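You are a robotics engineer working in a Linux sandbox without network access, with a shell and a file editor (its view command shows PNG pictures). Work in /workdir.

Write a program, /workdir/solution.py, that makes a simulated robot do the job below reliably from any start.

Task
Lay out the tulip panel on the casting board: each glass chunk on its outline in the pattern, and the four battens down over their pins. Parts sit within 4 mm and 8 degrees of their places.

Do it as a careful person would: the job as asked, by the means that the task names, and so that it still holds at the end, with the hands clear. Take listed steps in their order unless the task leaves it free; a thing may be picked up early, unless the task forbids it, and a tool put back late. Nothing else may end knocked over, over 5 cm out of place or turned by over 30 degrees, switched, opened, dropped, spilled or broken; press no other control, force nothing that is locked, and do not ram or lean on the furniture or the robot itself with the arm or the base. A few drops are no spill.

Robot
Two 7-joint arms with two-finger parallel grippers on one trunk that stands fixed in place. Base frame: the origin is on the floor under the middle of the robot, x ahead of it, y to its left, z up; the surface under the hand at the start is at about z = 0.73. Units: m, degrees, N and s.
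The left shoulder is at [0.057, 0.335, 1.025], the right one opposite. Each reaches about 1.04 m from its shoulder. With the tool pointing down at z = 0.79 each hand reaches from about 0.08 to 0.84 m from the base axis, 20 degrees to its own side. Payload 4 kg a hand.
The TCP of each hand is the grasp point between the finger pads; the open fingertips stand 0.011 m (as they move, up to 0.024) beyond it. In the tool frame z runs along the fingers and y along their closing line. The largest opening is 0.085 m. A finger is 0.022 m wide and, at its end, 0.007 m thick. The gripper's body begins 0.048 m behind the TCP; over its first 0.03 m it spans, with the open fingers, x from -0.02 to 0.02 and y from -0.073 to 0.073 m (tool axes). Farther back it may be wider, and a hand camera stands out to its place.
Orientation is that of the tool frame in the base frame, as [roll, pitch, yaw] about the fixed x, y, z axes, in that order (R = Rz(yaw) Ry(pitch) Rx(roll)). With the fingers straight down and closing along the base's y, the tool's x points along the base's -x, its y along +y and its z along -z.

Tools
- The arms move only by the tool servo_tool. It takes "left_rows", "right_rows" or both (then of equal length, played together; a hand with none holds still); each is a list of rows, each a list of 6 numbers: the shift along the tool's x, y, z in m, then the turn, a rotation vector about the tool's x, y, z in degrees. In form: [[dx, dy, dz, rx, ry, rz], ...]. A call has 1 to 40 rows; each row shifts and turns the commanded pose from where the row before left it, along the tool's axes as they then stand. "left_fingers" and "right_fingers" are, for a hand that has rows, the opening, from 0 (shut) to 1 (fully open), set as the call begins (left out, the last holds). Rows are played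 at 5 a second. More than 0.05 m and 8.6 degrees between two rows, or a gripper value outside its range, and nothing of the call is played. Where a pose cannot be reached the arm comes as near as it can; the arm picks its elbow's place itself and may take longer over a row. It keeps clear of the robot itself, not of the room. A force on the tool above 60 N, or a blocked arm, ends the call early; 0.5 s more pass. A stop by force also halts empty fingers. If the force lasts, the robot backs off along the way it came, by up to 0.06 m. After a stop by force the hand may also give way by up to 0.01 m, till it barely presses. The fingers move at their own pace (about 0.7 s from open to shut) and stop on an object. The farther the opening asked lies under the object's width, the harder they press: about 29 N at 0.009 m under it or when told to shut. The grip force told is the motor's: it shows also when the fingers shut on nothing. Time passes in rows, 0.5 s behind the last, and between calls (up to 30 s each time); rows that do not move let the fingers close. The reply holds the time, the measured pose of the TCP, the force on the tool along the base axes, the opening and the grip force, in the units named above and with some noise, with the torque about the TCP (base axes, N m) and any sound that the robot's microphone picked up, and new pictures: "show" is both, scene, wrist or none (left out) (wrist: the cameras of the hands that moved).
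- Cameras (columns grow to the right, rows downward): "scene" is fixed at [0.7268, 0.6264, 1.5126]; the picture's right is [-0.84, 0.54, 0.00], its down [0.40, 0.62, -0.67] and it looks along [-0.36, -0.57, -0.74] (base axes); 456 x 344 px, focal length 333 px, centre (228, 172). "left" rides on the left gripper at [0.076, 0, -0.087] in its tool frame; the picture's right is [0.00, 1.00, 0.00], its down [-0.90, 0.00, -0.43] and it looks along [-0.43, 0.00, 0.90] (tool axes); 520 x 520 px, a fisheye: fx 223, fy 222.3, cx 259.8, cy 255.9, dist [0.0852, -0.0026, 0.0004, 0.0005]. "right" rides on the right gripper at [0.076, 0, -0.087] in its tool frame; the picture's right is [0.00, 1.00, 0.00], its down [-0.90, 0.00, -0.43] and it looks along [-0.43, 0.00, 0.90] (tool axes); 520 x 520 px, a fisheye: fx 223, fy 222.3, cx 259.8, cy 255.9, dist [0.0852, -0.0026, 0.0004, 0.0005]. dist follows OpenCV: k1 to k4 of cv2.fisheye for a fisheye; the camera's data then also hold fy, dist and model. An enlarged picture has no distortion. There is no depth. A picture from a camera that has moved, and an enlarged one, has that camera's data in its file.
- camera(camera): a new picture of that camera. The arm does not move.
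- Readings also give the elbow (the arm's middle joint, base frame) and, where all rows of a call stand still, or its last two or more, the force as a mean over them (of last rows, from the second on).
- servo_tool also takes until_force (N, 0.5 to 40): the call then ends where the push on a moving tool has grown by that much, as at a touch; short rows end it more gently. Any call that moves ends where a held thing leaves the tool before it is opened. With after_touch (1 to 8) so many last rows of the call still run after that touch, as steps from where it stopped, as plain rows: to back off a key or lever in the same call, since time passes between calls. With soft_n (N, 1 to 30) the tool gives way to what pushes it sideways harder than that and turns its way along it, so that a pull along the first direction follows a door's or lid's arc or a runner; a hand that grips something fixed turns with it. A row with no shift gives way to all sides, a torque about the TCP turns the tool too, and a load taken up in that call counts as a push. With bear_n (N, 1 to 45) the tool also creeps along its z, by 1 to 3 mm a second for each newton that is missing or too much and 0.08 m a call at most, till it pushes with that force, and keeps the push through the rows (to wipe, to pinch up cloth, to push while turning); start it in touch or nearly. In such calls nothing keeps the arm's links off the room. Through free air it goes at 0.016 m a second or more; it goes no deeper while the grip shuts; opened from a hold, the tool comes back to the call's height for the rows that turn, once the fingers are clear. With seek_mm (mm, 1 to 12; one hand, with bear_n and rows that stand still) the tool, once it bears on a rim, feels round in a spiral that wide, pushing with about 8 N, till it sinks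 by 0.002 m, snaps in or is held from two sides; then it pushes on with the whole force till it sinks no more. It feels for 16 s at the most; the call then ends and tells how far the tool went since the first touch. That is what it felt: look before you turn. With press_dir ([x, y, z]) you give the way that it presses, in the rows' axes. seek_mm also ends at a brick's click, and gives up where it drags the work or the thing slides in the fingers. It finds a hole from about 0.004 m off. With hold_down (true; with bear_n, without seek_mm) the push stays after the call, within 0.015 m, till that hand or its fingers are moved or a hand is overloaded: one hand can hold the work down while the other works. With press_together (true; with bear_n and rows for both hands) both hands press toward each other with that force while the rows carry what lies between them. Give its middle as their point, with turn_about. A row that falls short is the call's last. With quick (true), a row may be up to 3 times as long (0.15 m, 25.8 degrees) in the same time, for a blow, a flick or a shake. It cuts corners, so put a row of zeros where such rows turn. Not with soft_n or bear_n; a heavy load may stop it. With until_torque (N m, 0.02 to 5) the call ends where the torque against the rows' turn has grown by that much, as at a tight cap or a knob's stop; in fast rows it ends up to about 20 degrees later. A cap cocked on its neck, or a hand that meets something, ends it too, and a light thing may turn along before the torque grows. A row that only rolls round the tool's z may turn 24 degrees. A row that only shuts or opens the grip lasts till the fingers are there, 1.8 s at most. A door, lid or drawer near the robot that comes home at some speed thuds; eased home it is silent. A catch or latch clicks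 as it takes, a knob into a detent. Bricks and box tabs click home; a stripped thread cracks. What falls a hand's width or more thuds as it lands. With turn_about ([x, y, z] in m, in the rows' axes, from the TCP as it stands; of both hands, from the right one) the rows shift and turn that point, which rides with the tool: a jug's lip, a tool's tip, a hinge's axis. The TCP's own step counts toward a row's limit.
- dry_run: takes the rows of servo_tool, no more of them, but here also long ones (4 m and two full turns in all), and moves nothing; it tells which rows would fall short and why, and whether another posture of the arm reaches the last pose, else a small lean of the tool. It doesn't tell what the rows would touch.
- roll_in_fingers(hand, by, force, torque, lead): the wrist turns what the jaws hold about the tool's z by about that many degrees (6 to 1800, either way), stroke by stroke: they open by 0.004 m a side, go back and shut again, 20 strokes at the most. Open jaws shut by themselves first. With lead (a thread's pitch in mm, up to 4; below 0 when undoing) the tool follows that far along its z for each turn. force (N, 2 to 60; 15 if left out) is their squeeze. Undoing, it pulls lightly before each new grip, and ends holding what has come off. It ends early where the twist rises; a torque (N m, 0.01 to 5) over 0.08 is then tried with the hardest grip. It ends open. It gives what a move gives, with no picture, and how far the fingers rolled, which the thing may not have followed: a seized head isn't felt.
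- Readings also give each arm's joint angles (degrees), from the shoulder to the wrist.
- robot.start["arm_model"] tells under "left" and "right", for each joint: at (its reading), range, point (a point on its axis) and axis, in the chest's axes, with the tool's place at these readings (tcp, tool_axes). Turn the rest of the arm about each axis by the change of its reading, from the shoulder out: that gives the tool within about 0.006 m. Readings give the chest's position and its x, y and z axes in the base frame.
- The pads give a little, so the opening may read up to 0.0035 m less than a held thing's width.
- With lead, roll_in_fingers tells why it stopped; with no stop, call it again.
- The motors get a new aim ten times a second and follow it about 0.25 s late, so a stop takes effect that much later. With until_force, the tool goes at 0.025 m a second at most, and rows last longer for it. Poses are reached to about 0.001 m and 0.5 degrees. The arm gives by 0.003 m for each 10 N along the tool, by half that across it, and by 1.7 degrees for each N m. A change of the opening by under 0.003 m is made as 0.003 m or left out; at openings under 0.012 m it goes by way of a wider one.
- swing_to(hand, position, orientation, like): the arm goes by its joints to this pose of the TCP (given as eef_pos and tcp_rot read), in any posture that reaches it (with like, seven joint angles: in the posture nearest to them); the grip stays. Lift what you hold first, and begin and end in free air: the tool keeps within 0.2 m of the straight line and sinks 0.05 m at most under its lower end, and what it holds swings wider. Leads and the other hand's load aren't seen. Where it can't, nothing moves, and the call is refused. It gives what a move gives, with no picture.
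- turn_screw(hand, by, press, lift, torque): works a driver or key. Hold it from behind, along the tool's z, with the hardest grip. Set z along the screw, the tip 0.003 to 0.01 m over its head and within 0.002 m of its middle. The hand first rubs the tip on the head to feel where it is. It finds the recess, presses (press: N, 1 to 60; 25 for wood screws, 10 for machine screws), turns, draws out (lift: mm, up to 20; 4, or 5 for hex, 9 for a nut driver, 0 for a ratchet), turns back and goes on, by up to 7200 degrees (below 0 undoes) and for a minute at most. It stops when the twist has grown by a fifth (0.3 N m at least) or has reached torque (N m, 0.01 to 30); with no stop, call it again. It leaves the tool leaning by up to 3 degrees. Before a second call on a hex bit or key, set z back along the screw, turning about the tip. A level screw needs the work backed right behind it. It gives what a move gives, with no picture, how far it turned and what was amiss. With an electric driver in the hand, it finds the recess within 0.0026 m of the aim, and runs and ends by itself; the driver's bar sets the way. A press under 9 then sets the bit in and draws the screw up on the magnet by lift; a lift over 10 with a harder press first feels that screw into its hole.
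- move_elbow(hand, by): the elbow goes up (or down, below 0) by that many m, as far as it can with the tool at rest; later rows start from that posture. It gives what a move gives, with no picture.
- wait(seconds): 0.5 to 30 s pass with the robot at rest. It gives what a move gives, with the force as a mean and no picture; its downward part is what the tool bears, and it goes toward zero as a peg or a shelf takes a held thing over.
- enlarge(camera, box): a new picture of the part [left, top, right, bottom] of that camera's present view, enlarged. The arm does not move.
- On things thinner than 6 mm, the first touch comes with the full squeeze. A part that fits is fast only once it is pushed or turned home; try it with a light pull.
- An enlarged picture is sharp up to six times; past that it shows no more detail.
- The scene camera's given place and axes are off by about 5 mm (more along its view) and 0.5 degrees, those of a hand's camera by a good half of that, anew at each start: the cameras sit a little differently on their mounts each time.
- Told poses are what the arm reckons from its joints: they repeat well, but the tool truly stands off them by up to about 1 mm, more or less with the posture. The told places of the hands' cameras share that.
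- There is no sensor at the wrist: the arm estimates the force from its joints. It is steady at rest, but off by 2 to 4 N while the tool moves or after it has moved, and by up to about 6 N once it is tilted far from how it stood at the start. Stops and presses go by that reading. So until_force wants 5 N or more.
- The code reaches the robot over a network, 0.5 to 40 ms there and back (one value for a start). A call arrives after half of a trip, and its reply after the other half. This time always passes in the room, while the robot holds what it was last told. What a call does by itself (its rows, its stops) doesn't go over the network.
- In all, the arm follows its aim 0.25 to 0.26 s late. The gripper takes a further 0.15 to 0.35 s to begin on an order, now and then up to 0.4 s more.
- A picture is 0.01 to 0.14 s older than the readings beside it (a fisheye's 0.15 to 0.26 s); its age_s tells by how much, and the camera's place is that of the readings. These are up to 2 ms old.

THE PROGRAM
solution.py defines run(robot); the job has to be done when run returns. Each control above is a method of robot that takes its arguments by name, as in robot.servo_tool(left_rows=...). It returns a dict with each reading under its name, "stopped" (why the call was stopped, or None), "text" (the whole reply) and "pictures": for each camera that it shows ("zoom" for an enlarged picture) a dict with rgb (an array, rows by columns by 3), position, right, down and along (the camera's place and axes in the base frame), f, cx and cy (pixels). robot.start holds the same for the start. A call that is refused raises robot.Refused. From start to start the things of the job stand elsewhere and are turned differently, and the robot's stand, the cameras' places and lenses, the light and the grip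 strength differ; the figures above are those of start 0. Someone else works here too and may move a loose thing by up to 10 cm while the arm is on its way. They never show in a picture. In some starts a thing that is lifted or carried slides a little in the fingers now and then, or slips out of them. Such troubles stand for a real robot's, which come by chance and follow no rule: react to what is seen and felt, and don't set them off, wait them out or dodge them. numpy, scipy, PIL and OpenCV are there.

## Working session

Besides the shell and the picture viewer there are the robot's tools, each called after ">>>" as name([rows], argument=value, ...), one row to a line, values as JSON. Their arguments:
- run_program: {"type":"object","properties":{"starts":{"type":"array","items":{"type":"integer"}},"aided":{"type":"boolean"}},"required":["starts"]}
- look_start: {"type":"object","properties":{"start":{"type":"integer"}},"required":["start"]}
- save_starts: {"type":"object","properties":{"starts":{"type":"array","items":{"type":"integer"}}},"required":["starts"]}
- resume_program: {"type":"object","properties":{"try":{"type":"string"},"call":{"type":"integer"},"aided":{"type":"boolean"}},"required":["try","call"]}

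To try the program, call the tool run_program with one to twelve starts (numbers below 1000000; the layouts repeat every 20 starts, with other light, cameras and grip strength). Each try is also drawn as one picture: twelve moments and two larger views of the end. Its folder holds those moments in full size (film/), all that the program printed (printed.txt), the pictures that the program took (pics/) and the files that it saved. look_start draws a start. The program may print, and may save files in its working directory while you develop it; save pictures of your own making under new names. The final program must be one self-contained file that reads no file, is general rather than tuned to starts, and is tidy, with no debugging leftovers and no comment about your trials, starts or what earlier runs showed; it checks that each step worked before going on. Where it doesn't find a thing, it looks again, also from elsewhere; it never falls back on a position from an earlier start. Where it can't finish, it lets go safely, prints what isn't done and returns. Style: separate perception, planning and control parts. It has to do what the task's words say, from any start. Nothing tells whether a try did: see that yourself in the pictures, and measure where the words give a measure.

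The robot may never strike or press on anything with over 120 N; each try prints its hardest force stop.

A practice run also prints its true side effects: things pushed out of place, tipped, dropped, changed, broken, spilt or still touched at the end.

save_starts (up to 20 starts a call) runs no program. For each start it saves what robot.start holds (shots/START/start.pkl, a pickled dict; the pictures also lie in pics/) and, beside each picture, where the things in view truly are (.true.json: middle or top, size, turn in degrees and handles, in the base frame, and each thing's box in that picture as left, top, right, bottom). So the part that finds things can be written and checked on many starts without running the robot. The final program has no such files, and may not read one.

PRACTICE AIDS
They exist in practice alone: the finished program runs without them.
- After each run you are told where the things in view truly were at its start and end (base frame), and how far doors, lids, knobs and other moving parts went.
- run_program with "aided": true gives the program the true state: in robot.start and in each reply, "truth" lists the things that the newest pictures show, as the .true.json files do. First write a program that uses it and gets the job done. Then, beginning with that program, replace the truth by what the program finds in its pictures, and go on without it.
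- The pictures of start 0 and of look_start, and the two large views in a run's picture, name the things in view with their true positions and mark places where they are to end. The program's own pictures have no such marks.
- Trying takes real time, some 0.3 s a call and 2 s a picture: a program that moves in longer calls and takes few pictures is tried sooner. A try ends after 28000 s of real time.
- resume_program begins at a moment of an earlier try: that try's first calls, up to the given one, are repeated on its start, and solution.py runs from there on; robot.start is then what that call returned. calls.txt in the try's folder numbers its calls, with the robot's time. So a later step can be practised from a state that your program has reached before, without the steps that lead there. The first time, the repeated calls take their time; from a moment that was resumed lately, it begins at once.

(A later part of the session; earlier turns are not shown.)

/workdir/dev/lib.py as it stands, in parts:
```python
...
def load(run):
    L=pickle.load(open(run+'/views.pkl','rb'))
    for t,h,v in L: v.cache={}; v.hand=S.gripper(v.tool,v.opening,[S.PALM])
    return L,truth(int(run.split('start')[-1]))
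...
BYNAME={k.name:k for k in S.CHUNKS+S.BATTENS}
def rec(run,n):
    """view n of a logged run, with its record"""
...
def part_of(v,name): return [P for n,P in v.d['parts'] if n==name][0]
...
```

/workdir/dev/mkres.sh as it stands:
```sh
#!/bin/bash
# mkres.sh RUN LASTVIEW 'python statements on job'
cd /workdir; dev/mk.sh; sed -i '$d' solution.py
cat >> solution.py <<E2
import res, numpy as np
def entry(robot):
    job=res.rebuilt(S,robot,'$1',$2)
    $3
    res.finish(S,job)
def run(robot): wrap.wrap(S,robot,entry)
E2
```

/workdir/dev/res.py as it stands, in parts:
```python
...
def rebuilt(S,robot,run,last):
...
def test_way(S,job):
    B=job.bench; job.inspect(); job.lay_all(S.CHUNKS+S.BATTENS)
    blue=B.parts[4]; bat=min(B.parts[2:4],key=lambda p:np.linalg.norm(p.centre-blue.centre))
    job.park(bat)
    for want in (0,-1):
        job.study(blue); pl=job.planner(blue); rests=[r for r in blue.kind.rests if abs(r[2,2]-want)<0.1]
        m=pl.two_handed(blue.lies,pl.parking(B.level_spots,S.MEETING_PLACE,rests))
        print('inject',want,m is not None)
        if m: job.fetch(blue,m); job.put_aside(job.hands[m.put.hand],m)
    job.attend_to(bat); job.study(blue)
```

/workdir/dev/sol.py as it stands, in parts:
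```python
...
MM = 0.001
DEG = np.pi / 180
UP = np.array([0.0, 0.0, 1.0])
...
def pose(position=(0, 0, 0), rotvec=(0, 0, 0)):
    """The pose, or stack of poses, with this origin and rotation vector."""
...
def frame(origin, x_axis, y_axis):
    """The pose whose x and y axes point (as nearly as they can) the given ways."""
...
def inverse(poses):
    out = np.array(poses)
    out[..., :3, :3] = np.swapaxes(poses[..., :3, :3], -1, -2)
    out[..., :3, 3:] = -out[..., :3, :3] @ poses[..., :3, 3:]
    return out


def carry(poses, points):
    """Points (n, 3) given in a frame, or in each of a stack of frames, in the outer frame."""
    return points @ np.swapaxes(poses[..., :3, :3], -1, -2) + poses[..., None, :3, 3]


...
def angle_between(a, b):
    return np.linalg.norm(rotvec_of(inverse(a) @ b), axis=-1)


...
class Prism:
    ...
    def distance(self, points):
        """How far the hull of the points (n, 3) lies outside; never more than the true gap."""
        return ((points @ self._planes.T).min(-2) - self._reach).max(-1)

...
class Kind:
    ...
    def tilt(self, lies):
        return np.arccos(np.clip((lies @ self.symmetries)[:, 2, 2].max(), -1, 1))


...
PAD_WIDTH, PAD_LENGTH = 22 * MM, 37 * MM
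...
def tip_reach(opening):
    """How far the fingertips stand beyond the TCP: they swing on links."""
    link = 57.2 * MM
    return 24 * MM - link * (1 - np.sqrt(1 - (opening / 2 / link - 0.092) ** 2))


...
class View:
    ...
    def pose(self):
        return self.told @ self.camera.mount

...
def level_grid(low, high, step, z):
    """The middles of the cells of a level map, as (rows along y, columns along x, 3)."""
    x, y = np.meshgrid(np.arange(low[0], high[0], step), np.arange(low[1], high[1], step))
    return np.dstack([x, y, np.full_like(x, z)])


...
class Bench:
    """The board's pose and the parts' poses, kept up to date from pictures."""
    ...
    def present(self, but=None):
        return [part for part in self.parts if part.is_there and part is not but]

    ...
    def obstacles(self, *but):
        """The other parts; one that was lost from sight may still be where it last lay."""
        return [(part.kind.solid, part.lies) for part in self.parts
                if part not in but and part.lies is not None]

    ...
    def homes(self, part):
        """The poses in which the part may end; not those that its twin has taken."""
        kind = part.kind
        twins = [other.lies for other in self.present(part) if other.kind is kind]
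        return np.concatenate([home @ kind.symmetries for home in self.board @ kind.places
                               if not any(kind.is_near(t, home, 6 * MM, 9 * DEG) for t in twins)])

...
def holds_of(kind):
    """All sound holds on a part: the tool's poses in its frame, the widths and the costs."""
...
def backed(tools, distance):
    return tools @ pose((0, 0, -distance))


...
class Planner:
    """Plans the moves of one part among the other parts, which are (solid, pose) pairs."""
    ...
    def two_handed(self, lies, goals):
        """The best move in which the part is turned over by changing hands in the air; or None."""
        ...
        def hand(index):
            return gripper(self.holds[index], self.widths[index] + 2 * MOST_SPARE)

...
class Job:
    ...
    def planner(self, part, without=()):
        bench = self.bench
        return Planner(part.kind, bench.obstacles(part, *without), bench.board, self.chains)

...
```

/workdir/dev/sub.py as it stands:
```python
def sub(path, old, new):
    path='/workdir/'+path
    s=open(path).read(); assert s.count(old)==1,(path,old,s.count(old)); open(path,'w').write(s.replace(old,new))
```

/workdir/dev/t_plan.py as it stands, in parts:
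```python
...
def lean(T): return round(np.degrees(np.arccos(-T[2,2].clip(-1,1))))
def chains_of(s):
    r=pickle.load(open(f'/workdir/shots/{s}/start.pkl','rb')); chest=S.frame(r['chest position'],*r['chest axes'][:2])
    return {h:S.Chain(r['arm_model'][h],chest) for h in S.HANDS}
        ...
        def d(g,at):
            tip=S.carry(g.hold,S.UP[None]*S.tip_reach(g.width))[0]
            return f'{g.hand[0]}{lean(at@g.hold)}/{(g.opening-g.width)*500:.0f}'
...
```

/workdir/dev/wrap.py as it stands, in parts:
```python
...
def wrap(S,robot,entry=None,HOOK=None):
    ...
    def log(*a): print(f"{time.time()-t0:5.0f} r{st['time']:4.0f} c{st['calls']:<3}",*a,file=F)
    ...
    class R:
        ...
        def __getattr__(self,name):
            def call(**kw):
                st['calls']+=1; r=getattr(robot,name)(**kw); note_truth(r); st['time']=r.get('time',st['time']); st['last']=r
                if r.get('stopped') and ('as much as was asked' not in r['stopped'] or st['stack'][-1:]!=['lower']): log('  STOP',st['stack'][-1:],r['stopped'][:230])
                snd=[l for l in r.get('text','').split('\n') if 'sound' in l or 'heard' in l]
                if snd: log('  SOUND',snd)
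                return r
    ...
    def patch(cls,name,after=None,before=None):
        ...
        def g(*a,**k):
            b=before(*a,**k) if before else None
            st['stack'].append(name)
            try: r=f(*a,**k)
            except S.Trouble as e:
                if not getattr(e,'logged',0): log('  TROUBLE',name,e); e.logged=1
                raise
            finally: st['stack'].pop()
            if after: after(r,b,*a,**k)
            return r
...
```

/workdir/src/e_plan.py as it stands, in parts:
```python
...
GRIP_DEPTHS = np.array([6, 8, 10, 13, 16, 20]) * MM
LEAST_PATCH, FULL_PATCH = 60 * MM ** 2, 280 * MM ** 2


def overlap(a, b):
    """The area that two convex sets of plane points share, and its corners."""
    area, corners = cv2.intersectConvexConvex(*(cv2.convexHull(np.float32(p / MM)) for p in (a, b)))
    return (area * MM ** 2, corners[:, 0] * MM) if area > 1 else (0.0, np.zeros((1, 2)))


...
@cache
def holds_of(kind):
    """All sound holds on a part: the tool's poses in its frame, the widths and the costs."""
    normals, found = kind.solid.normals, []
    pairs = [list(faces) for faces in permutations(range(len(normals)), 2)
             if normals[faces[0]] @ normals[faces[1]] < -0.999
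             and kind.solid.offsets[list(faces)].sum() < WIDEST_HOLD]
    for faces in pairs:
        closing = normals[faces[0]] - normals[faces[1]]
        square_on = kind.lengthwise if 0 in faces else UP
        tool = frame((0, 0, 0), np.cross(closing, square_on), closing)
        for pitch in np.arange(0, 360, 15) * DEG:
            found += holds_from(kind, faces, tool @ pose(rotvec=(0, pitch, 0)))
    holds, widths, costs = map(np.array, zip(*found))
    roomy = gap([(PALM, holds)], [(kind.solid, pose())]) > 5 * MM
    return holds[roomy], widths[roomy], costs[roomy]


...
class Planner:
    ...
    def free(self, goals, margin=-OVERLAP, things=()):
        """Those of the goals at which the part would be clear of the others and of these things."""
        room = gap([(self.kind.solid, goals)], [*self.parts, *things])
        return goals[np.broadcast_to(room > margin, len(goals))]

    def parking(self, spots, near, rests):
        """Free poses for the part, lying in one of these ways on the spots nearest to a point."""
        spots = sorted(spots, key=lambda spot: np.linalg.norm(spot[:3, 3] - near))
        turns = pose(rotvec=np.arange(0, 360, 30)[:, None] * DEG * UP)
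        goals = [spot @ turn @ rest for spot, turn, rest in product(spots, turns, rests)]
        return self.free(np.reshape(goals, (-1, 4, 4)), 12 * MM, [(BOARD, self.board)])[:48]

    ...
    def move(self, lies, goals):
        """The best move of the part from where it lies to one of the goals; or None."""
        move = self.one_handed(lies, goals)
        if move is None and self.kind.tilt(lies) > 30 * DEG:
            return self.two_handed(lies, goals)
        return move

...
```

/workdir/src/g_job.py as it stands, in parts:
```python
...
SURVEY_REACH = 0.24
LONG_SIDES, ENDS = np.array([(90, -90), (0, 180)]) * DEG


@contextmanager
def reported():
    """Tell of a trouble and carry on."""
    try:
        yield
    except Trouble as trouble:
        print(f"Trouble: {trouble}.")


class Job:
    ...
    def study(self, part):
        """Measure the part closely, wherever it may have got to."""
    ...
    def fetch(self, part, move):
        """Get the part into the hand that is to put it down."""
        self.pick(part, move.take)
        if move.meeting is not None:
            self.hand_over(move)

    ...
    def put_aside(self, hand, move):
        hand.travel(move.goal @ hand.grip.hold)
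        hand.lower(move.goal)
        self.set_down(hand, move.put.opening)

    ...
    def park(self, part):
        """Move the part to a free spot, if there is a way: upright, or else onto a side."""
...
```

View /workdir/view/a.png

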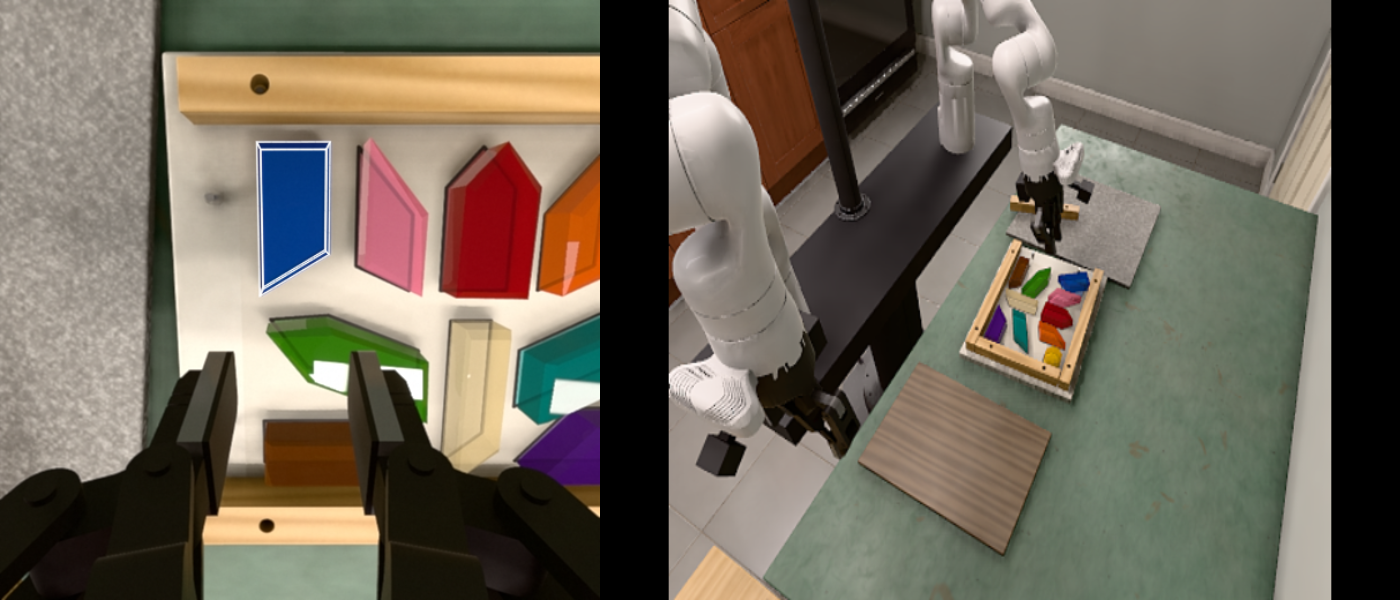

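```bash
cd /workdir/dev; cat > t4.py <<'E'
from lib import *
from t_plan import *
v=rec('022_start76',35); k=BYNAME['blue chunk']; P=part_of(v,'blue chunk')
H,W,C=S.holds_of(k)
T=S.backed(P@H,S.HOVER)
ok=(S.angle_between(T,v.d['tool'])<0.03)&(np.linalg.norm((T-v.d['tool'])[:,:2,3],axis=1)<0.0015)
for i in np.flatnonzero(ok):
    tip=S.carry(H[i],np.array([[-.011,0,S.tip_reach(W[i])],[.011,0,S.tip_reach(W[i])]]))
    print(tip*1000,C[i],(T[i]-v.d['tool'])[2,3])
E
python t4.py
```

```text
[[  0.82 -40.85   0.56]
 [  0.82 -19.6    6.25]] 3.765304420953772 -0.00037459754207558316
[[  0.82 -40.34  -1.38]
 [  0.82 -19.09   4.32]] 3.1938010736989835 -0.0023064491946536148
[[  0.82 -39.82  -3.31]
 [  0.82 -18.57   2.39]] 2.7093185910066717 -0.004238300847231646
```

```bash
cd /workdir/dev; python - <<'E'
from lib import *
import pickle
old={k.name:S.holds_of(k) for k in S.CHUNKS+S.BATTENS}
pickle.dump(old,open('holds_old.pkl','wb'))
from sub import sub
s=open('/workdir/src/e_plan.py').read()
a=s.index('def overlap(a, b):'); b=s.index('@cache\ndef holds_of')
s=s[:a]+'''def facing_cells(solid, faces, tool):
    """Where two parallel faces lie opposite each other: square millimetres in the tool's x, z."""
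    cells = level_grid((-139.5 * MM,) * 2, (0.14, 0.14), MM, 0).reshape(-1, 3)[:, :2]
    for normal, offset in zip(solid.normals[faces], solid.offsets[faces]):
        on_face = cells @ tool[:3, [0, 2]].T + offset * normal
        cells = cells[solid.distance(on_face[:, None]) < 1e-6]
    return cells


def holds_from(kind, faces, square):
    """Holds on two opposite faces, with the tool pitched from `square`: (pose, width, cost)s."""
    width, across = kind.solid.offsets[faces] @ [(1, 0.5), (1, -0.5)]
    cells = np.insert(facing_cells(kind.solid, faces, square), 1, 0, axis=1)
    for pitch in pose(rotvec=np.arange(0, 360, 15)[:, None] * (0, DEG, 0)):
        x, _, z = carry(inverse(pitch), cells).T
        for along in np.arange(-7, 8) * max(kind.radius / 10, 4 * MM):
            in_line = np.abs(x - along) < PAD_WIDTH / 2
            for tip in z[in_line].min(initial=1) - MM / 2 + GRIP_DEPTHS:
                patch = cells[in_line & (z < tip)]
                area = len(patch) * MM ** 2
                if area > LEAST_PATCH:
                    lever = np.linalg.norm(patch.mean(0)) / min(0.5 * kind.radius, 22 * MM)
                    cost = 3 * max(0, 1 - area / FULL_PATCH) ** 2 + lever ** 2
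                    hold = square @ pitch @ pose((along, across, tip - tip_reach(width)))
                    yield hold, width, cost


'''+s[b:]
open('/workdir/src/e_plan.py','w').write(s)
sub('src/e_plan.py','''        tool = frame((0, 0, 0), np.cross(closing, square_on), closing)
        for pitch in np.arange(0, 360, 15) * DEG:
            found += holds_from(kind, faces, tool @ pose(rotvec=(0, pitch, 0)))
''','''        found += holds_from(kind, faces, frame((0, 0, 0), np.cross(closing, square_on), closing))
''')
E
grep -n "PAD_LENGTH\|overlap(" ../src/*.py; python - <<'E'
from lib import *
import pickle
old=pickle.load(open('holds_old.pkl','rb'))
for k in S.CHUNKS+S.BATTENS:
    t=time.time(); H,W,C=S.holds_of(k); t=time.time()-t; h,w,c=old[k.name]
    d=np.abs(H[None,:,:3,:3]-h[:,None,:3,:3]).sum((2,3))<1e-3 if len(h)*len(H)<3e7 else None
    if d is None: print(k.name,len(h),len(H),round(t,1)); continue
    dist=np.where(d,np.linalg.norm(H[None,:,:3,3]-h[:,None,:3,3],axis=-1),1); j=dist.argmin(1); m=dist.min(1)<0.0009
    print(k.name,len(h),len(H),'unmatched old',(~m).sum(),'min cost of these',c[~m].min(initial=9).round(2),'cost diff',np.percentile((C[j]-c)[m],[1,50,99]),'new unmatched',(dist.min(0)>0.0009).sum(),round(t,1))
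E
```

```text
../src/a_model.py:301:PAD_WIDTH, PAD_LENGTH = 22 * MM, 37 * MMbash:  9627 Killed                     python - <<'E'
from lib import *
import pickle
old=pickle.load(open('holds_old.pkl','rb'))
for k in S.CHUNKS+S.BATTENS:
    t=time.time(); H,W,C=S.holds_of(k); t=time.time()-t; h,w,c=old[k.name]
    d=np.abs(H[None,:,:3,:3]-h[:,None,:3,:3]).sum((2,3))<1e-3 if len(h)*len(H)<3e7 else None
    if d is None: print(k.name,len(h),len(H),round(t,1)); continue
    dist=np.where(d,np.linalg.norm(H[None,:,:3,3]-h[:,None,:3,3],axis=-1),1); j=dist.argmin(1); m=dist.min(1)<0.0009
    print(k.name,len(h),len(H),'unmatched old',(~m).sum(),'min cost of these',c[~m].min(initial=9).round(2),'cost diff',np.percentile((C[j]-c)[m],[1,50,99]),'new unmatched',(dist.min(0)>0.0009).sum(),round(t,1))
E
```

```bash
cd /workdir/dev; sed -i 's/^PAD_WIDTH, PAD_LENGTH = 22 \* MM, 37 \* MM/PAD_WIDTH = 22 * MM/' ../src/a_model.py; python - <<'E'
from lib import *
import pickle
from scipy.spatial import cKDTree
old=pickle.load(open('holds_old.pkl','rb'))
f=lambda H:np.hstack([H[:,:3,:3].reshape(-1,9),H[:,:3,3]])
for k in S.CHUNKS+S.BATTENS:
    t=time.time(); H,W,C=S.holds_of(k); t=time.time()-t; h,w,c=old[k.name]
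    dist,j=cKDTree(f(H)).query(f(h)); m=dist<0.0012; d2,_=cKDTree(f(h)).query(f(H))
    print(k.name,len(h),len(H),'unmatched old',(~m).sum(),'min cost of these',c[~m].min(initial=9).round(2),'cost diff',np.percentile((C[j]-c)[m],[1,50,99]),'new unmatched',(d2>0.0012).sum(),round(t,1))
E
```

```text
blue chunk 5187 5518 unmatched old 325 min cost of these 0.27 cost diff [-0.31 -0.04  0.24] new unmatched 628 0.9
pink chunk 4520 4560 unmatched old 208 min cost of these 0.01 cost diff [-0.38 -0.03  0.25] new unmatched 247 0.5
orange chunk 4415 4560 unmatched old 223 min cost of these 0.04 cost diff [-0.47 -0.03  0.56] new unmatched 367 0.5
red chunk 5598 5706 unmatched old 112 min cost of these 1.34 cost diff [-0.3  -0.03  0.15] new unmatched 216 0.6
yellow chunk 8816 8976 unmatched old 32 min cost of these 3.07 cost diff [-0.24 -0.06  0.1 ] new unmatched 192 2.1
cream chunk 5186 5354 unmatched old 295 min cost of these 0.43 cost diff [-0.32 -0.02  0.21] new unmatched 453 0.7
green chunk 4847 5000 unmatched old 273 min cost of these 0.45 cost diff [-0.4  -0.03  0.26] new unmatched 415 0.8
teal chunk 4539 3978 unmatched old 1160 min cost of these 0.05 cost diff [-0.38 -0.01  1.14] new unmatched 587 0.6
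brown chunk 5275 5460 unmatched old 18 min cost of these 1.7 cost diff [-0.32 -0.03  0.16] new unmatched 203 0.8
purple chunk 4910 5000 unmatched old 52 min cost of these 1.11 cost diff [-0.29 -0.03  0.16] new unmatched 142 0.6
short batten 4992 5104 unmatched old 96 min cost of these 1.3 cost diff [-0.91 -0.04  0.72] new unmatched 208 0.6
long batten 4680 4816 unmatched old 48 min cost of these 1.21 cost diff [-1.26 -0.04  1.11] new unmatched 184 0.6
```

```bash
cd /workdir/dev; python - <<'E'
from sub import sub
s=open('/workdir/src/e_plan.py').read()
a=s.index('def facing_cells'); b=s.index('    for pitch in pose(rotvec=np.arange(0, 360, 15)')
s=s[:a]+'''def facing_cells(solid, faces, tool):
    """Where two faces lie opposite each other: square millimetres of the tool's middle plane."""
    cells = level_grid((-139.5 * MM,) * 2, (0.14, 0.14), MM, 0).reshape(-1, 3)[:, [0, 2, 1]]
    for normal, offset in zip(solid.normals[faces], solid.offsets[faces]):
        points = carry(tool, cells)
        on_face = points + np.outer(offset - points @ normal, normal)
        cells = cells[solid.distance(on_face[:, None]) < 1e-6]
    return cells


def holds_from(kind, faces, square):
    """Holds on two opposite faces, with the tool pitched from `square`: (pose, width, cost)s."""
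    width, across = kind.solid.offsets[faces] @ [(1, 0.5), (1, -0.5)]
    cells = facing_cells(kind.solid, faces, square)
'''+s[b:]
open('/workdir/src/e_plan.py','w').write(s)
E
python - <<'E'
from lib import *
import pickle
from scipy.spatial import cKDTree
old=pickle.load(open('holds_old.pkl','rb'))
f=lambda H:np.hstack([H[:,:3,:3].reshape(-1,9),H[:,:3,3]])
for k in S.CHUNKS+S.BATTENS:
    t=time.time(); H,W,C=S.holds_of(k); t=time.time()-t; h,w,c=old[k.name]
    dist,j=cKDTree(f(H)).query(f(h)); m=dist<0.0012; d2,_=cKDTree(f(h)).query(f(H))
    print(k.name,len(h),len(H),'unmatched old',(~m).sum(),'min cost of these',c[~m].min(initial=9).round(2),'cost diff',np.percentile((C[j]-c)[m],[1,50,99]),'new unmatched',(d2>0.0012).sum(),round(t,1))
    if k.colour in('pink','blue'):
        for i in np.flatnonzero(~m)[np.argsort(c[~m])[:3]]: print('   ',h[i][:3,2],S.carry(h[i],S.UP[None]*S.tip_reach(w[i]))*1000,w[i],c[i],dist[i])
E
timeout 500 python t_plan.py 0 1 3 6
```

```text
blue chunk 5187 5518 unmatched old 325 min cost of these 0.27 cost diff [-0.31 -0.04  0.24] new unmatched 628 0.9
    [0.   0.26 0.97] [[ 0.82 -6.91  5.47]] 0.030000000000000002 0.2747043362917261 0.0013318410473708159
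    [0.   0.26 0.97] [[ 0.82 -7.95  1.61]] 0.030000000000000002 0.28078425544606744 0.0013318410473708193
    [0.   0.26 0.97] [[ 0.82 -8.72 -1.29]] 0.030000000000000002 0.4703266624609946 0.0013318410473708154
pink chunk 4520 4560 unmatched old 208 min cost of these 0.01 cost diff [-0.38 -0.03  0.25] new unmatched 247 0.5
    [ 0.   -0.26  0.97] [[ 0.87 -1.47  5.47]] 0.026000000000000002 0.013096184215443432 0.0019890653818849624
    [ 0.    0.5  -0.87] [[ 0.87 -2.45 -3.82]] 0.026000000000000002 0.03879408844367507 0.0013311784539128233
    [ 0.   -0.26  0.97] [[ 0.87 12.08  1.61]] 0.026000000000000002 0.5217401337283581 0.004097421347763354
orange chunk 4415 4560 unmatched old 223 min cost of these 0.04 cost diff [-0.47 -0.03  0.56] new unmatched 367 0.5
red chunk 5598 5706 unmatched old 112 min cost of these 1.34 cost diff [-0.3  -0.03  0.15] new unmatched 216 0.6
yellow chunk 8816 8976 unmatched old 32 min cost of these 3.07 cost diff [-0.24 -0.06  0.1 ] new unmatched 192 1.8
cream chunk 5186 5354 unmatched old 295 min cost of these 0.43 cost diff [-0.32 -0.02  0.21] new unmatched 453 0.6
green chunk 4847 5000 unmatched old 273 min cost of these 0.45 cost diff [-0.4  -0.03  0.26] new unmatched 415 0.5
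teal chunk 4539 4670 unmatched old 151 min cost of these 0.14 cost diff [-0.43 -0.02  0.32] new unmatched 277 0.6
brown chunk 5275 5460 unmatched old 18 min cost of these 1.7 cost diff [-0.32 -0.03  0.16] new unmatched 203 0.5
purple chunk 4910 5000 unmatched old 52 min cost of these 1.11 cost diff [-0.29 -0.03  0.16] new unmatched 142 0.5
short batten 4992 5104 unmatched old 96 min cost of these 1.3 cost diff [-0.91 -0.04  0.72] new unmatched 208 0.5
long batten 4680 4816 unmatched old 48 min cost of these 1.21 cost diff [-1.26 -0.04  1.11] new unmatched 184 0.6
0 13 blue(t0):l0/7>l0/1 d16 o12 room6.8 c0.4 1s | pink(t30):l20/7>l15/1 d14 o20 room4.8 c2.3 1s | oran(t0):l0/7>l0/4 d16 o4 room37.9 c0.0 1s | red (t0):r0/7>r0/1 d16 o20 room4.5 c1.4 1s | yell(t0):l0/7>l0/1 d16 o4 room6.8 c0.4 2s | crea(t0):l0/7>l0/4 d16 o0 room37.7 c0.0 1s | gree(t0):l0/7>l0/4 d16 o0 room12.6 c0.0 1s | teal(t0):l0/7>l0/3 d16 o0 room10.8 c0.0 1s | brow(t0):l0/7>l0/2 d16 o0 room7.6 c0.0 1s | purp(t11):l11/7>l0/2 d16 o5 room7.1 c0.1 1s | long(t0):r0/7>r0/1 d16 o13 room4.0 c0.4 1s | long(t0):r0/7>r0/4 d16 o27 room11.1 c1.5 0s | shor(t0):r0/7>r0/2 d16 o0 room7.8 c0.0 1s | shor(t0):r0/7>r0/1 d16 o17 room5.1 c0.6 0s
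1 5 blue(t0):l0/7>l0/1 d16 o12 room6.8 c0.4 0s | pink(t0):l0/7>l0/1 d19 o24 room6.9 c2.3 0s | oran(t0):l0/7>l0/4 d16 o4 room37.9 c0.0 0s | red (t0):l0/7>l0/1 d16 o20 room4.5 c1.4 0s | yell(t0):l0/7>l0/1 d16 o4 room6.8 c0.4 0s | crea(t0):l0/7>l0/4 d16 o0 room37.7 c0.0 0s | gree(t0):l0/7>l0/4 d16 o0 room12.6 c0.0 0s | teal(t0):l0/7>l0/3 d16 o0 room10.8 c0.0 0s | brow(t0):l0/7>l0/2 d16 o0 room7.6 c0.0 0s | purp(t0):l0/7>l0/2 d16 o5 room7.1 c0.1 0s | long(t0):r0/7>r0/1 d16 o13 room4.0 c0.4 1s | long(t0):r0/7>r0/4 d16 o27 room11.1 c1.5 0s | shor(t0):r0/7>r0/2 d16 o0 room7.8 c0.0 0s | shor(t0):r0/7>r0/1 d16 o17 room5.1 c0.6 0s
3 5 pink(t90):l0/7>r15/1 d14 o20 room4.8 c2.3 1s | oran(t0):r0/7>r0/4 d16 o4 room37.9 c0.0 0s | red (t0):l15/7>l15/1 d13 o25 room5.2 c2.3 1s | crea(t0):r0/7>r0/4 d16 o0 room37.7 c0.0 0s | purp(t0):l15/7>l15/1 d13 o1 room5.7 c0.1 0s
6 4 purp(t18):l8/7>l15/1 d13 o1 room5.7 c0.1 0s
```

```bash
cd /workdir; for c in blue pink red teal; do echo $c; for r in runs/01[6-9]_start*; do grep -A8 "LAY $c chunk 1" $r/log.txt | grep -m1 "move [lr]" | sed 's/.*> //'; done | sed 's/^[lr] //; s/spare[0-9.]* //; s/  */ /g' | sort | uniq -c | sort -rn | head -5; done; python - <<'E'
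import sys; sys.path.insert(0,'dev')
from lib import *
for n in ('pink','red'): print(BYNAME[n+' chunk'].solid.outline*1000)
E
```

```text
blue
     20 lean0 tip[ 1 -12 -5]
      1 lean0 tip[1 0 2]
pink
      7 lean0 tip[ 1 -24 -8]
      7 lean0 tip[ 1 -20 -5]
      2 lean0 tip[ 1 -20 0]
      1 lean45 tip[ 1 -18 1]
      1 lean30 tip[ 1 -18 -1]
red
     16 lean0 tip[ 0 24 -5]
      4 lean0 tip[ 0 20 -5]
      1 lean15 tip[ 0 25 -2]
teal
     19 lean0 tip[ 0 0 -5]
      1 lean15 tip[ 1 0 -2]
[[ 13.87 -29.2 ]
 [ 13.87   6.8 ]
 [-12.13  36.8 ]
 [-12.13 -17.2 ]]
[[-16.   -28.74]
 [ 16.   -28.74]
 [ 16.    19.26]
 [  0.    37.26]
 [-16.    19.26]]
```

```bash
cd /workdir/dev; sed -i 's/^LEAST_PATCH, FULL_PATCH = 60 \* MM/LEAST_PATCH, FULL_PATCH = 80 * MM/; s|np.arange(-7, 8) \* max(kind.radius / 10, 4 \* MM)|np.arange(-9, 10) * max(kind.radius / 14, 4 * MM)|' ../src/e_plan.py; cat > t_rests.py <<'E'
from lib import *
from t_plan import *
import res
class R: start=pickle.load(open('/workdir/shots/16/start.pkl','rb')); Refused=Exception
job=res.rebuilt(S,R,'019_start76',160)
B=job.bench
for p in B.parts: p.lies=min((B.board@pl for pl in p.kind.places),key=lambda h:np.linalg.norm((h-p.lies)[:3,3]))
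def test(p,spot):
    home=p.lies; k=p.kind; out=[]
    for r in k.rests:
        t=time.time(); p.lies=spot@S.pose(rotvec=S.UP*0.7)@r; pl=job.planner(p); H=pl.free(B.homes(p)); m=pl.move(p.lies,H)
        res_='H' if m else None
        if not m:
            m=pl.move(p.lies,pl.parking(B.level_spots,S.MEETING_PLACE,k.rests[:1])); res_='U' if m else None
        if not m:
            sides=[q for q in k.rests if abs(q[2,2])<0.5]
            m=pl.move(p.lies,pl.parking(B.level_spots,S.MEETING_PLACE,sides)); res_='S' if m else 'NONE'
        out.append(f"t{np.degrees(k.tilt(p.lies)):.0f}:{res_}{'2' if m and m.meeting is not None else ''}({time.time()-t:.0f})")
    p.lies=home; print(k.name,*out,flush=True)
for p in B.parts[:4]: test(p,B.level_spots[1])
for p in B.parts[:4]: p.is_there=False; p.lies=None
for p in B.parts[4:]: test(p,B.level_spots[7])
E
python -c "import lib"; (timeout 560 python t_rests.py > /tmp/rests.txt 2>&1 &) ; sleep 3; timeout 550 python t_plan.py 0 $(seq 2 19) | cut -c1-420; sleep 60; cat /tmp/rests.txt
```

```text
0 14 blue(t0):l0/7>l0/1 d16 o12 room6.7 c0.4 1s | pink(t30):l20/7>l15/1 d17 o19 room4.0 c1.8 1s | oran(t0):l0/7>l0/4 d16 o4 room37.9 c0.0 1s | red (t0):r0/7>r0/1 d16 o20 room4.5 c1.4 1s | yell(t0):l0/7>l0/1 d16 o4 room6.8 c0.4 3s | crea(t0):l0/7>l0/4 d16 o0 room37.7 c0.0 1s | gree(t0):l0/7>l0/4 d16 o0 room12.6 c0.0 1s | teal(t0):l0/7>l0/3 d16 o0 room10.8 c0.0 1s | brow(t0):l0/7>l0/2 d16 o0 room7.6 c0.0 1s | purp(t11)
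2 5 shor(t13):r13/7>r0/1 d16 o19 room5.9 c0.8 0s
3 4 pink(t90):l0/7>r15/1 d17 o19 room4.0 c1.8 1s | oran(t0):r0/7>r0/4 d16 o4 room37.9 c0.0 0s | red (t0):l15/7>l15/1 d16 o26 room4.9 c2.1 0s | crea(t0):r0/7>r0/4 d16 o0 room37.7 c0.0 0s | purp(t0):l15/7>l15/1 d13 o1 room5.7 c0.1 0s
4 7 pink(t15):l15/7>l0/1 d16 o20 room3.3 c1.6 0s | oran(t0):r0/7>r0/4 d16 o4 room37.9 c0.0 0s | yell(t0):r0/7>r0/2 d16 o4 room7.4 c0.4 1s | shor(t90):r0/7>l15/2 d13 o19 room7.2 c1.0 2s
5 6 oran(t0):r0/7>r0/4 d9 o4 room43.2 c0.9 0s | purp(t90):l0/7>r30/2 d11 o4 room8.0 c0.4 1s | shor(t13):r13/7>r0/1 d16 o19 room5.9 c0.8 0s
6 5 purp(t18):l8/7>l15/1 d13 o1 room5.7 c0.1 0s
7 5 blue(t0):r0/7>r0/1 d16 o12 room6.7 c0.4 0s | oran(t0):r0/7>r0/4 d16 o4 room37.9 c0.0 0s | red (t0):r0/7>r0/1 d16 o20 room4.5 c1.4 0s | yell(t0):r0/7>r0/2 d16 o4 room7.4 c0.4 0s | teal(t0):r15/7>r15/3 d13 o1 room10.9 c0.1 1s | brow(t0):r0/7>r0/2 d16 o0 room7.6 c0.0 0s | purp(t16):r16/7>r0/1 d16 o4 room6.9 c0.0 0s
8 6 brow(t0):r0/7>r0/2 d16 o0 room7.6 c0.0 0s | purp(t23):NONE | shor(t90):r0/7>l15/2 d13 o19 room7.2 c1.0 2s
9 5 pink(t12):l12/7>l0/1 d16 o20 room3.3 c1.6 0s | red (t0):r0/7>r0/1 d16 o20 room4.5 c1.4 1s
10 4 blue(t0):r0/7>r0/1 d16 o12 room6.7 c0.4 0s | pink(t34):l28/7>l15/1 d17 o19 room4.0 c1.8 0s | oran(t0):r0/7>r0/4 d16 o4 room37.9 c0.0 0s | crea(t0):r0/7>r0/4 d16 o0 room37.7 c0.0 0s | gree(t12):l12/7>l0/4 d16 o0 room12.6 c0.0 0s | teal(t0):r0/7>r0/3 d16 o0 room10.8 c0.0 0s | brow(t0):r0/7>r0/2 d16 o0 room7.6 c0.0 0s | purp(t13):r13/7>r0/1 d16 o4 room6.9 c0.0 0s | shor(t12):r12/7>r0/1 d16 o19 room5.9 c0.8 0s
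11 4 oran(t0):r0/7>r0/4 d16 o4 room37.9 c0.0 0s | red (t0):r0/7>r0/1 d16 o20 room4.5 c1.4 1s | crea(t0):r0/7>r0/4 d16 o0 room37.7 c0.0 0s | purp(t0):l15/7>l15/1 d13 o1 room5.7 c0.1 0s | shor(t11):r11/7>r0/1 d16 o19 room5.9 c0.8 0s
12 7 red (t0):r0/7>r0/1 d16 o20 room4.5 c1.4 1s | shor(t90):r0/7>l15/2 d13 o19 room7.2 c1.0 3s
13 6 blue(t0):r0/7>r0/1 d9 o1 room4.7 c0.9 0s | pink(t22):l17/7>l30/1 d12 o10 room1.8 c0.2 0s | teal(t0):l15/7>l15/3 d13 o1 room10.9 c0.1 0s | brow(t0):r0/7>r0/2 d16 o0 room7.6 c0.0 0s | purp(t23):r23/7>r0/1 d13 o4 room6.9 c0.2 0s | shor(t90):r0/7>l15/2 d13 o19 room7.2 c1.0 2s
14 5 pink(t14):l14/7>l0/1 d16 o20 room3.3 c1.6 1s | oran(t0):r0/7>r0/4 d16 o4 room37.9 c0.0 0s | yell(t0):r0/7>r0/2 d16 o4 room7.4 c0.4 1s | teal(t0):r0/7>r0/3 d16 o0 room10.8 c0.0 0s
15 6 pink(t21):l21/7>l0/1 d16 o20 room3.3 c1.6 0s | brow(t90):l0/7>r15/1 d13 o12 room6.2 c0.6 1s | shor(t22):r22/7>r0/1 d13 o19 room5.9 c0.8 0s
16 6 red (t0):l0/4>l0/1 d16 o20 room4.5 c1.4 1s
17 5 blue(t0):r0/7>r0/1 d16 o12 room6.7 c0.4 0s | oran(t0):r0/7>r0/4 d16 o4 room37.9 c0.0 0s | yell(t0):r0/7>r0/2 d16 o4 room7.4 c0.4 1s | crea(t0):r0/7>r0/4 d16 o0 room37.7 c0.0 0s | teal(t0):r0/7>r0/3 d16 o0 room10.8 c0.0 0s | brow(t0):r0/7>r0/2 d16 o0 room7.6 c0.0 0s | purp(t15):r15/7>r0/1 d16 o4 room6.9 c0.0 0s | shor(t9):r9/7>r0/1 d16 o19 room5.9 c0.8 0s
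18 5 purp(t26):l21/7>l30/1 d12 o10 room6.2 c0.2 0s
19 5 long(t0):r0/3>r0/1 d16 o19 room5.4 c0.8 0s
long batten t0:H(1) t90:H2(3)
long batten t0:H(0) t90:H2(3)
short batten t0:H(1) t90:H2(4)
short batten t0:H(0) t90:H2(2)
blue chunk t0:H(2) t180:S2(15) t90:H2(1) t90:H2(1) t122:H2(1) t120:H2(1)
pink chunk t0:H(1) t180:S2(5) t90:H2(1) t90:H2(1) t90:H2(1) t90:H2(1) t121:H2(1)
orange chunk t0:H(1) t180:S2(4) t90:H2(1) t90:H2(1) t90:H2(1) t90:H2(1) t121:H2(1)
red chunk t0:H(1) t180:S2(8) t90:H2(1) t90:H2(1) t123:H2(1) t123:H2(1)
yellow chunk t0:H(2) t180:H2(69) t90:H(0) t123:H2(2)
cream chunk t0:H(1) t180:S2(14) t90:H2(1) t90:H2(1)
green chunk t0:H(1) t180:S2(9) t90:H2(2) t90:H2(1) t120:H2(1)
```

```bash
cd /workdir/dev; tail -3 /tmp/rests.txt; grep -A5 "LAY purple" ../runs/017_start28/log.txt ../runs/015_start48/log.txt | cut -c9-170 | grep -v board; cat > t_real.py <<'E'
"""replans every first pick of logged runs from the measured state"""
from lib import *
from t_plan import *
def d(g,at):
    tip=S.carry(g.hold,S.UP[None]*S.tip_reach(g.width))[0]
    return f'{g.hand[0]}{lean(at@g.hold)}/{(g.opening-g.width)*500:.0f} o{np.hypot(*tip[:2])*1000:.0f}'
for run in sys.argv[1:]:
  for r in sorted(glob.glob('/workdir/runs/'+run+'*')):
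    s=int(r.split('start')[-1]); C=chains_of(s%20); out=[]; seen=set()
    for f in sorted(glob.glob(r+'/views/*')):
        D=pickle.load(open(f,'rb'))
        if D['stack'][-2:]!=['pick','look'] and D['stack'][-1:]!=['pick'] or D['load']: continue
        B=S.Bench(); B.board=D['board']
        for p,(n,P) in zip(B.parts,D['parts']): p.lies=P; p.is_there=P is not None
        p=min((p for p in B.present() if p.kind.name==D['current']),key=lambda p:np.linalg.norm(p.centre-S.backed(D['tool'],-0.08)[:3,3]))
        if p.kind.tilt(p.lies)<0.05: continue
        pl=S.Planner(p.kind,B.obstacles(p),B.board,C); m=pl.move(p.lies,pl.free(B.homes(p)))
        out.append(f"{p.kind.name[:4]}(t{np.degrees(p.kind.tilt(p.lies)):.0f}):"+(d(m.take,p.lies)+'>'+d(m.put,m.goal) if m else 'NONE'))
    print(s,' | '.join(out),flush=True)
E
timeout 500 python t_real.py 017 018 019
```

```text
cream chunk t0:H(1) t180:S2(14) t90:H2(1) t90:H2(1)
green chunk t0:H(1) t180:S2(9) t90:H2(2) t90:H2(1) t120:H2(1)
teal chunk t0:H(1) t180:S2(9) t90:H2(1) t90:H2(1) t120:H2(1)
017_start28/log.txt:  844 r 617 c222 LAY purple chunk 1
017_start28/log.txt-  861 r 632 c227   find purple chunk v79,80 0.68 at[379 380 746] t23/23 err[ 0.2 -0.1 -0.1] y0 moved [ 2.2 -4.2  4.2]
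017_start28/log.txt-  875 r 642 c231   find purple chunk v79,80,81,82 0.60 at[379 380 746] t23/23 err[ 0.   0.1 -0.2] y0 
017_start28/log.txt-  876 r 642 c231   move l lean27 spare7.0 tip[4 1 1] > l lean15 spare1.3 tip[4 1 1]
017_start28/log.txt-  889 r 654 c235   took w-0.2 [-0.2  0.   0.1] [0.1 1.  0.2]
017_start28/log.txt-  904 r 665 c239   lowered [-0.3  0.   0.1] [-0.   0.2 -0. ] F [-0.6  0.1  1.7] True
28 purp(t23):l27/7 o8>l15/2 o8 | shor(t90):r0/7 o13>l15/2 o19
65 purp(t90):l0/7 o16>r30/2 o4 | shor(t11):r11/7 o19>r0/1 o19
70 pink(t33):l28/7 o4>l15/1 o4 | gree(t11):l11/7 o0>l0/4 o0 | purp(t12):r6/7 o1>r15/1 o1 | shor(t10):r10/7 o19>r0/1 o19
75 
62 purp(t90):l15/7 o21>r0/1 o1 | shor(t37):r37/4 o31>r0/1 o31 | shor(t14):r14/7 o0>r0/2 o0
66 purp(t19):l19/7 o4>l0/2 o4
67 purp(t17):r17/7 o4>r0/2 o4
69 pink(t12):l12/7 o20>l0/1 o20
71 shor(t11):r11/7 o19>r0/2 o19
72 shor(t90):r0/7 o13>l15/2 o19
73 pink(t22):l17/7 o10>l30/1 o10 | purp(t25):r25/7 o4>r0/1 o4 | shor(t90):r0/7 o13>l15/1 o19
75 pink(t21):l15/7 o21>l15/1 o21 | brow(t90):l0/7 o20>r15/1 o12 | shor(t21):r21/7 o19>r0/1 o19
74 pink(t13):l13/7 o20>l0/1 o20
76 red (t90):l15/4 o9>r0/1 o24
77 purp(t15):r12/7 o9>r15/1 o9 | shor(t6):r6/7 o19>r0/1 o19
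78 purp(t27):l30/7 o4>l15/1 o4
79 crea(t90):l0/2 o24>r15/4 o8
80 pink(t30):l30/7 o4>l0/1 o4 | purp(t11):l11/7 o1>l0/1 o1
81 
90 pink(t37):r39/7 o3>r45/1 o3 | gree(t11):l11/7 o0>l0/4 o0 | purp(t13):r6/7 o4>r15/1 o4 | shor(t11):r11/7 o19>r0/1 o19
```

```bash
cd /workdir/dev; python - <<'E'
from sub import sub
sub('src/g_job.py','''LONG_SIDES, ENDS = np.array([(90, -90), (0, 180)]) * DEG
''','''LONG_SIDES, ENDS = np.array([(90, -90), (0, 180)]) * DEG
TROUBLES = (Trouble, ValueError, cv2.error)  # A computation may fail on an odd picture, too.
''')
sub('src/g_job.py','''        yield
    except Trouble as trouble:
''','''        yield
    except TROUBLES as trouble:
''')
sub('src/g_job.py','''(part)
        except Trouble as trouble:
''','''(part)
        except TROUBLES as trouble:
''')
sub('dev/res.py','''    job.park(bat)
    for want in (0,-1):
        job.study(blue); pl=job.planner(blue); rests=[r for r in blue.kind.rests if abs(r[2,2]-want)<0.1]
        m=pl.two_handed(blue.lies,pl.parking(B.level_spots,S.MEETING_PLACE,rests))
        print('inject',want,m is not None)
        if m: job.fetch(blue,m); job.put_aside(job.hands[m.put.hand],m)
''','''    job.park(bat); job.park(blue)
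    for want in (0,-1):
      with S.reported():
        job.study(blue); pl=job.planner(blue); rests=[r for r in blue.kind.rests if abs(r[2,2]-want)<0.1]
        m=pl.two_handed(blue.lies,pl.parking(B.level_spots,S.MEETING_PLACE,rests))
        print('inject',want,m is not None)
        if m: job.fetch(blue,m); job.put_aside(job.hands[m.put.hand],m)
''')
sub('dev/wrap.py',"""            except S.Trouble as e:
""","""            except (ValueError,cv2.error) as e:
                if not getattr(e,'logged',0): log('  Error',traceback.format_exc()); e.logged=1
                raise
            except S.Trouble as e:
""")
sub('dev/wrap.py',"st['stack'][-1:]!=['lower']","st['stack'][-1] not in ('lower','drag')")
E
cd ..; dev/mkres.sh 019_start76 160 'res.test_way(S,job)'
```

```text
(no output)
```

>>> resume_program(try="019_start76", call=429, aided=true)

```text
start 76: the program ran to its end; ended at 2233 s after 369 calls; force stops 0; side effects: none; picture: runs/023_start76/film.png
truly, at the start (base frame, m): casting board middle [0.474, -0.055, 0.747], turned -86.0 degrees; long batten middle [0.455, -0.266, 0.752], turned -179.0 degrees; long batten middle [0.456, -0.366, 0.752], turned -179.0 degrees; short batten middle [0.456, -0.316, 0.752], turned -179.0 degrees; short batten middle [0.447, -0.439, 0.752], turned -17.0 degrees; red glass chunk middle [0.371, 0.283, 0.751], turned 82.0 degrees; pink glass chunk middle [0.634, 0.318, 0.751], turned -91.0 degrees; orange glass chunk middle [0.371, 0.154, 0.751], turned -80.0 degrees; cream glass chunk middle [0.371, 0.219, 0.751], turned -97.0 degrees; green glass chunk middle [0.489, 0.341, 0.751], turned 71.0 degrees; teal glass chunk middle [0.572, 0.227, 0.751], turned -162.0 degrees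; yellow glass chunk middle [0.454, 0.203, 0.751], turned 7.0 degrees; blue glass chunk middle [0.581, 0.154, 0.751], turned -99.0 degrees; brown glass chunk middle [0.5, 0.167, 0.751], turned 93.0 degrees; purple glass chunk middle [0.392, 0.355, 0.751], turned -144.0 degrees; felt board middle [0.476, 0.251, 0.735], turned -90.0 degrees
truly, at the end (base frame, m): casting board middle [0.478, -0.041, 0.747], turned -84.0 degrees; long batten middle [0.381, -0.051, 0.76], turned -85.0 degrees; long batten middle [0.575, -0.032, 0.76], turned -85.0 degrees; short batten middle [0.466, 0.081, 0.76], turned -175.0 degrees; short batten middle [0.489, -0.163, 0.76], turned 5.0 degrees; red glass chunk middle [0.522, -0.038, 0.759], turned -86.0 degrees; pink glass chunk middle [0.519, 0.006, 0.759], turned -86.0 degrees; orange glass chunk middle [0.529, -0.08, 0.759], turned -84.0 degrees; cream glass chunk middle [0.438, -0.045, 0.759], turned -85.0 degrees; green glass chunk middle [0.446, 0.018, 0.759], turned -82.0 degrees; teal glass chunk middle [0.466, -0.103, 0.759], turned -85.0 degrees; yellow glass chunk middle [0.546, -0.122, 0.759], turned 5.0 degrees; blue glass chunk middle [0.517, 0.051, 0.759], turned -85.0 degrees; brown glass chunk middle [0.405, 0.016, 0.759], turned -84.0 degrees; purple glass chunk middle [0.42, -0.113, 0.759], turned -85.0 degrees; batten board middle [0.456, -0.341, 0.735], turned -89.0 degrees
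inject 0 True
inject -1 True
Trouble: no way was found to move the blue chunk.
```

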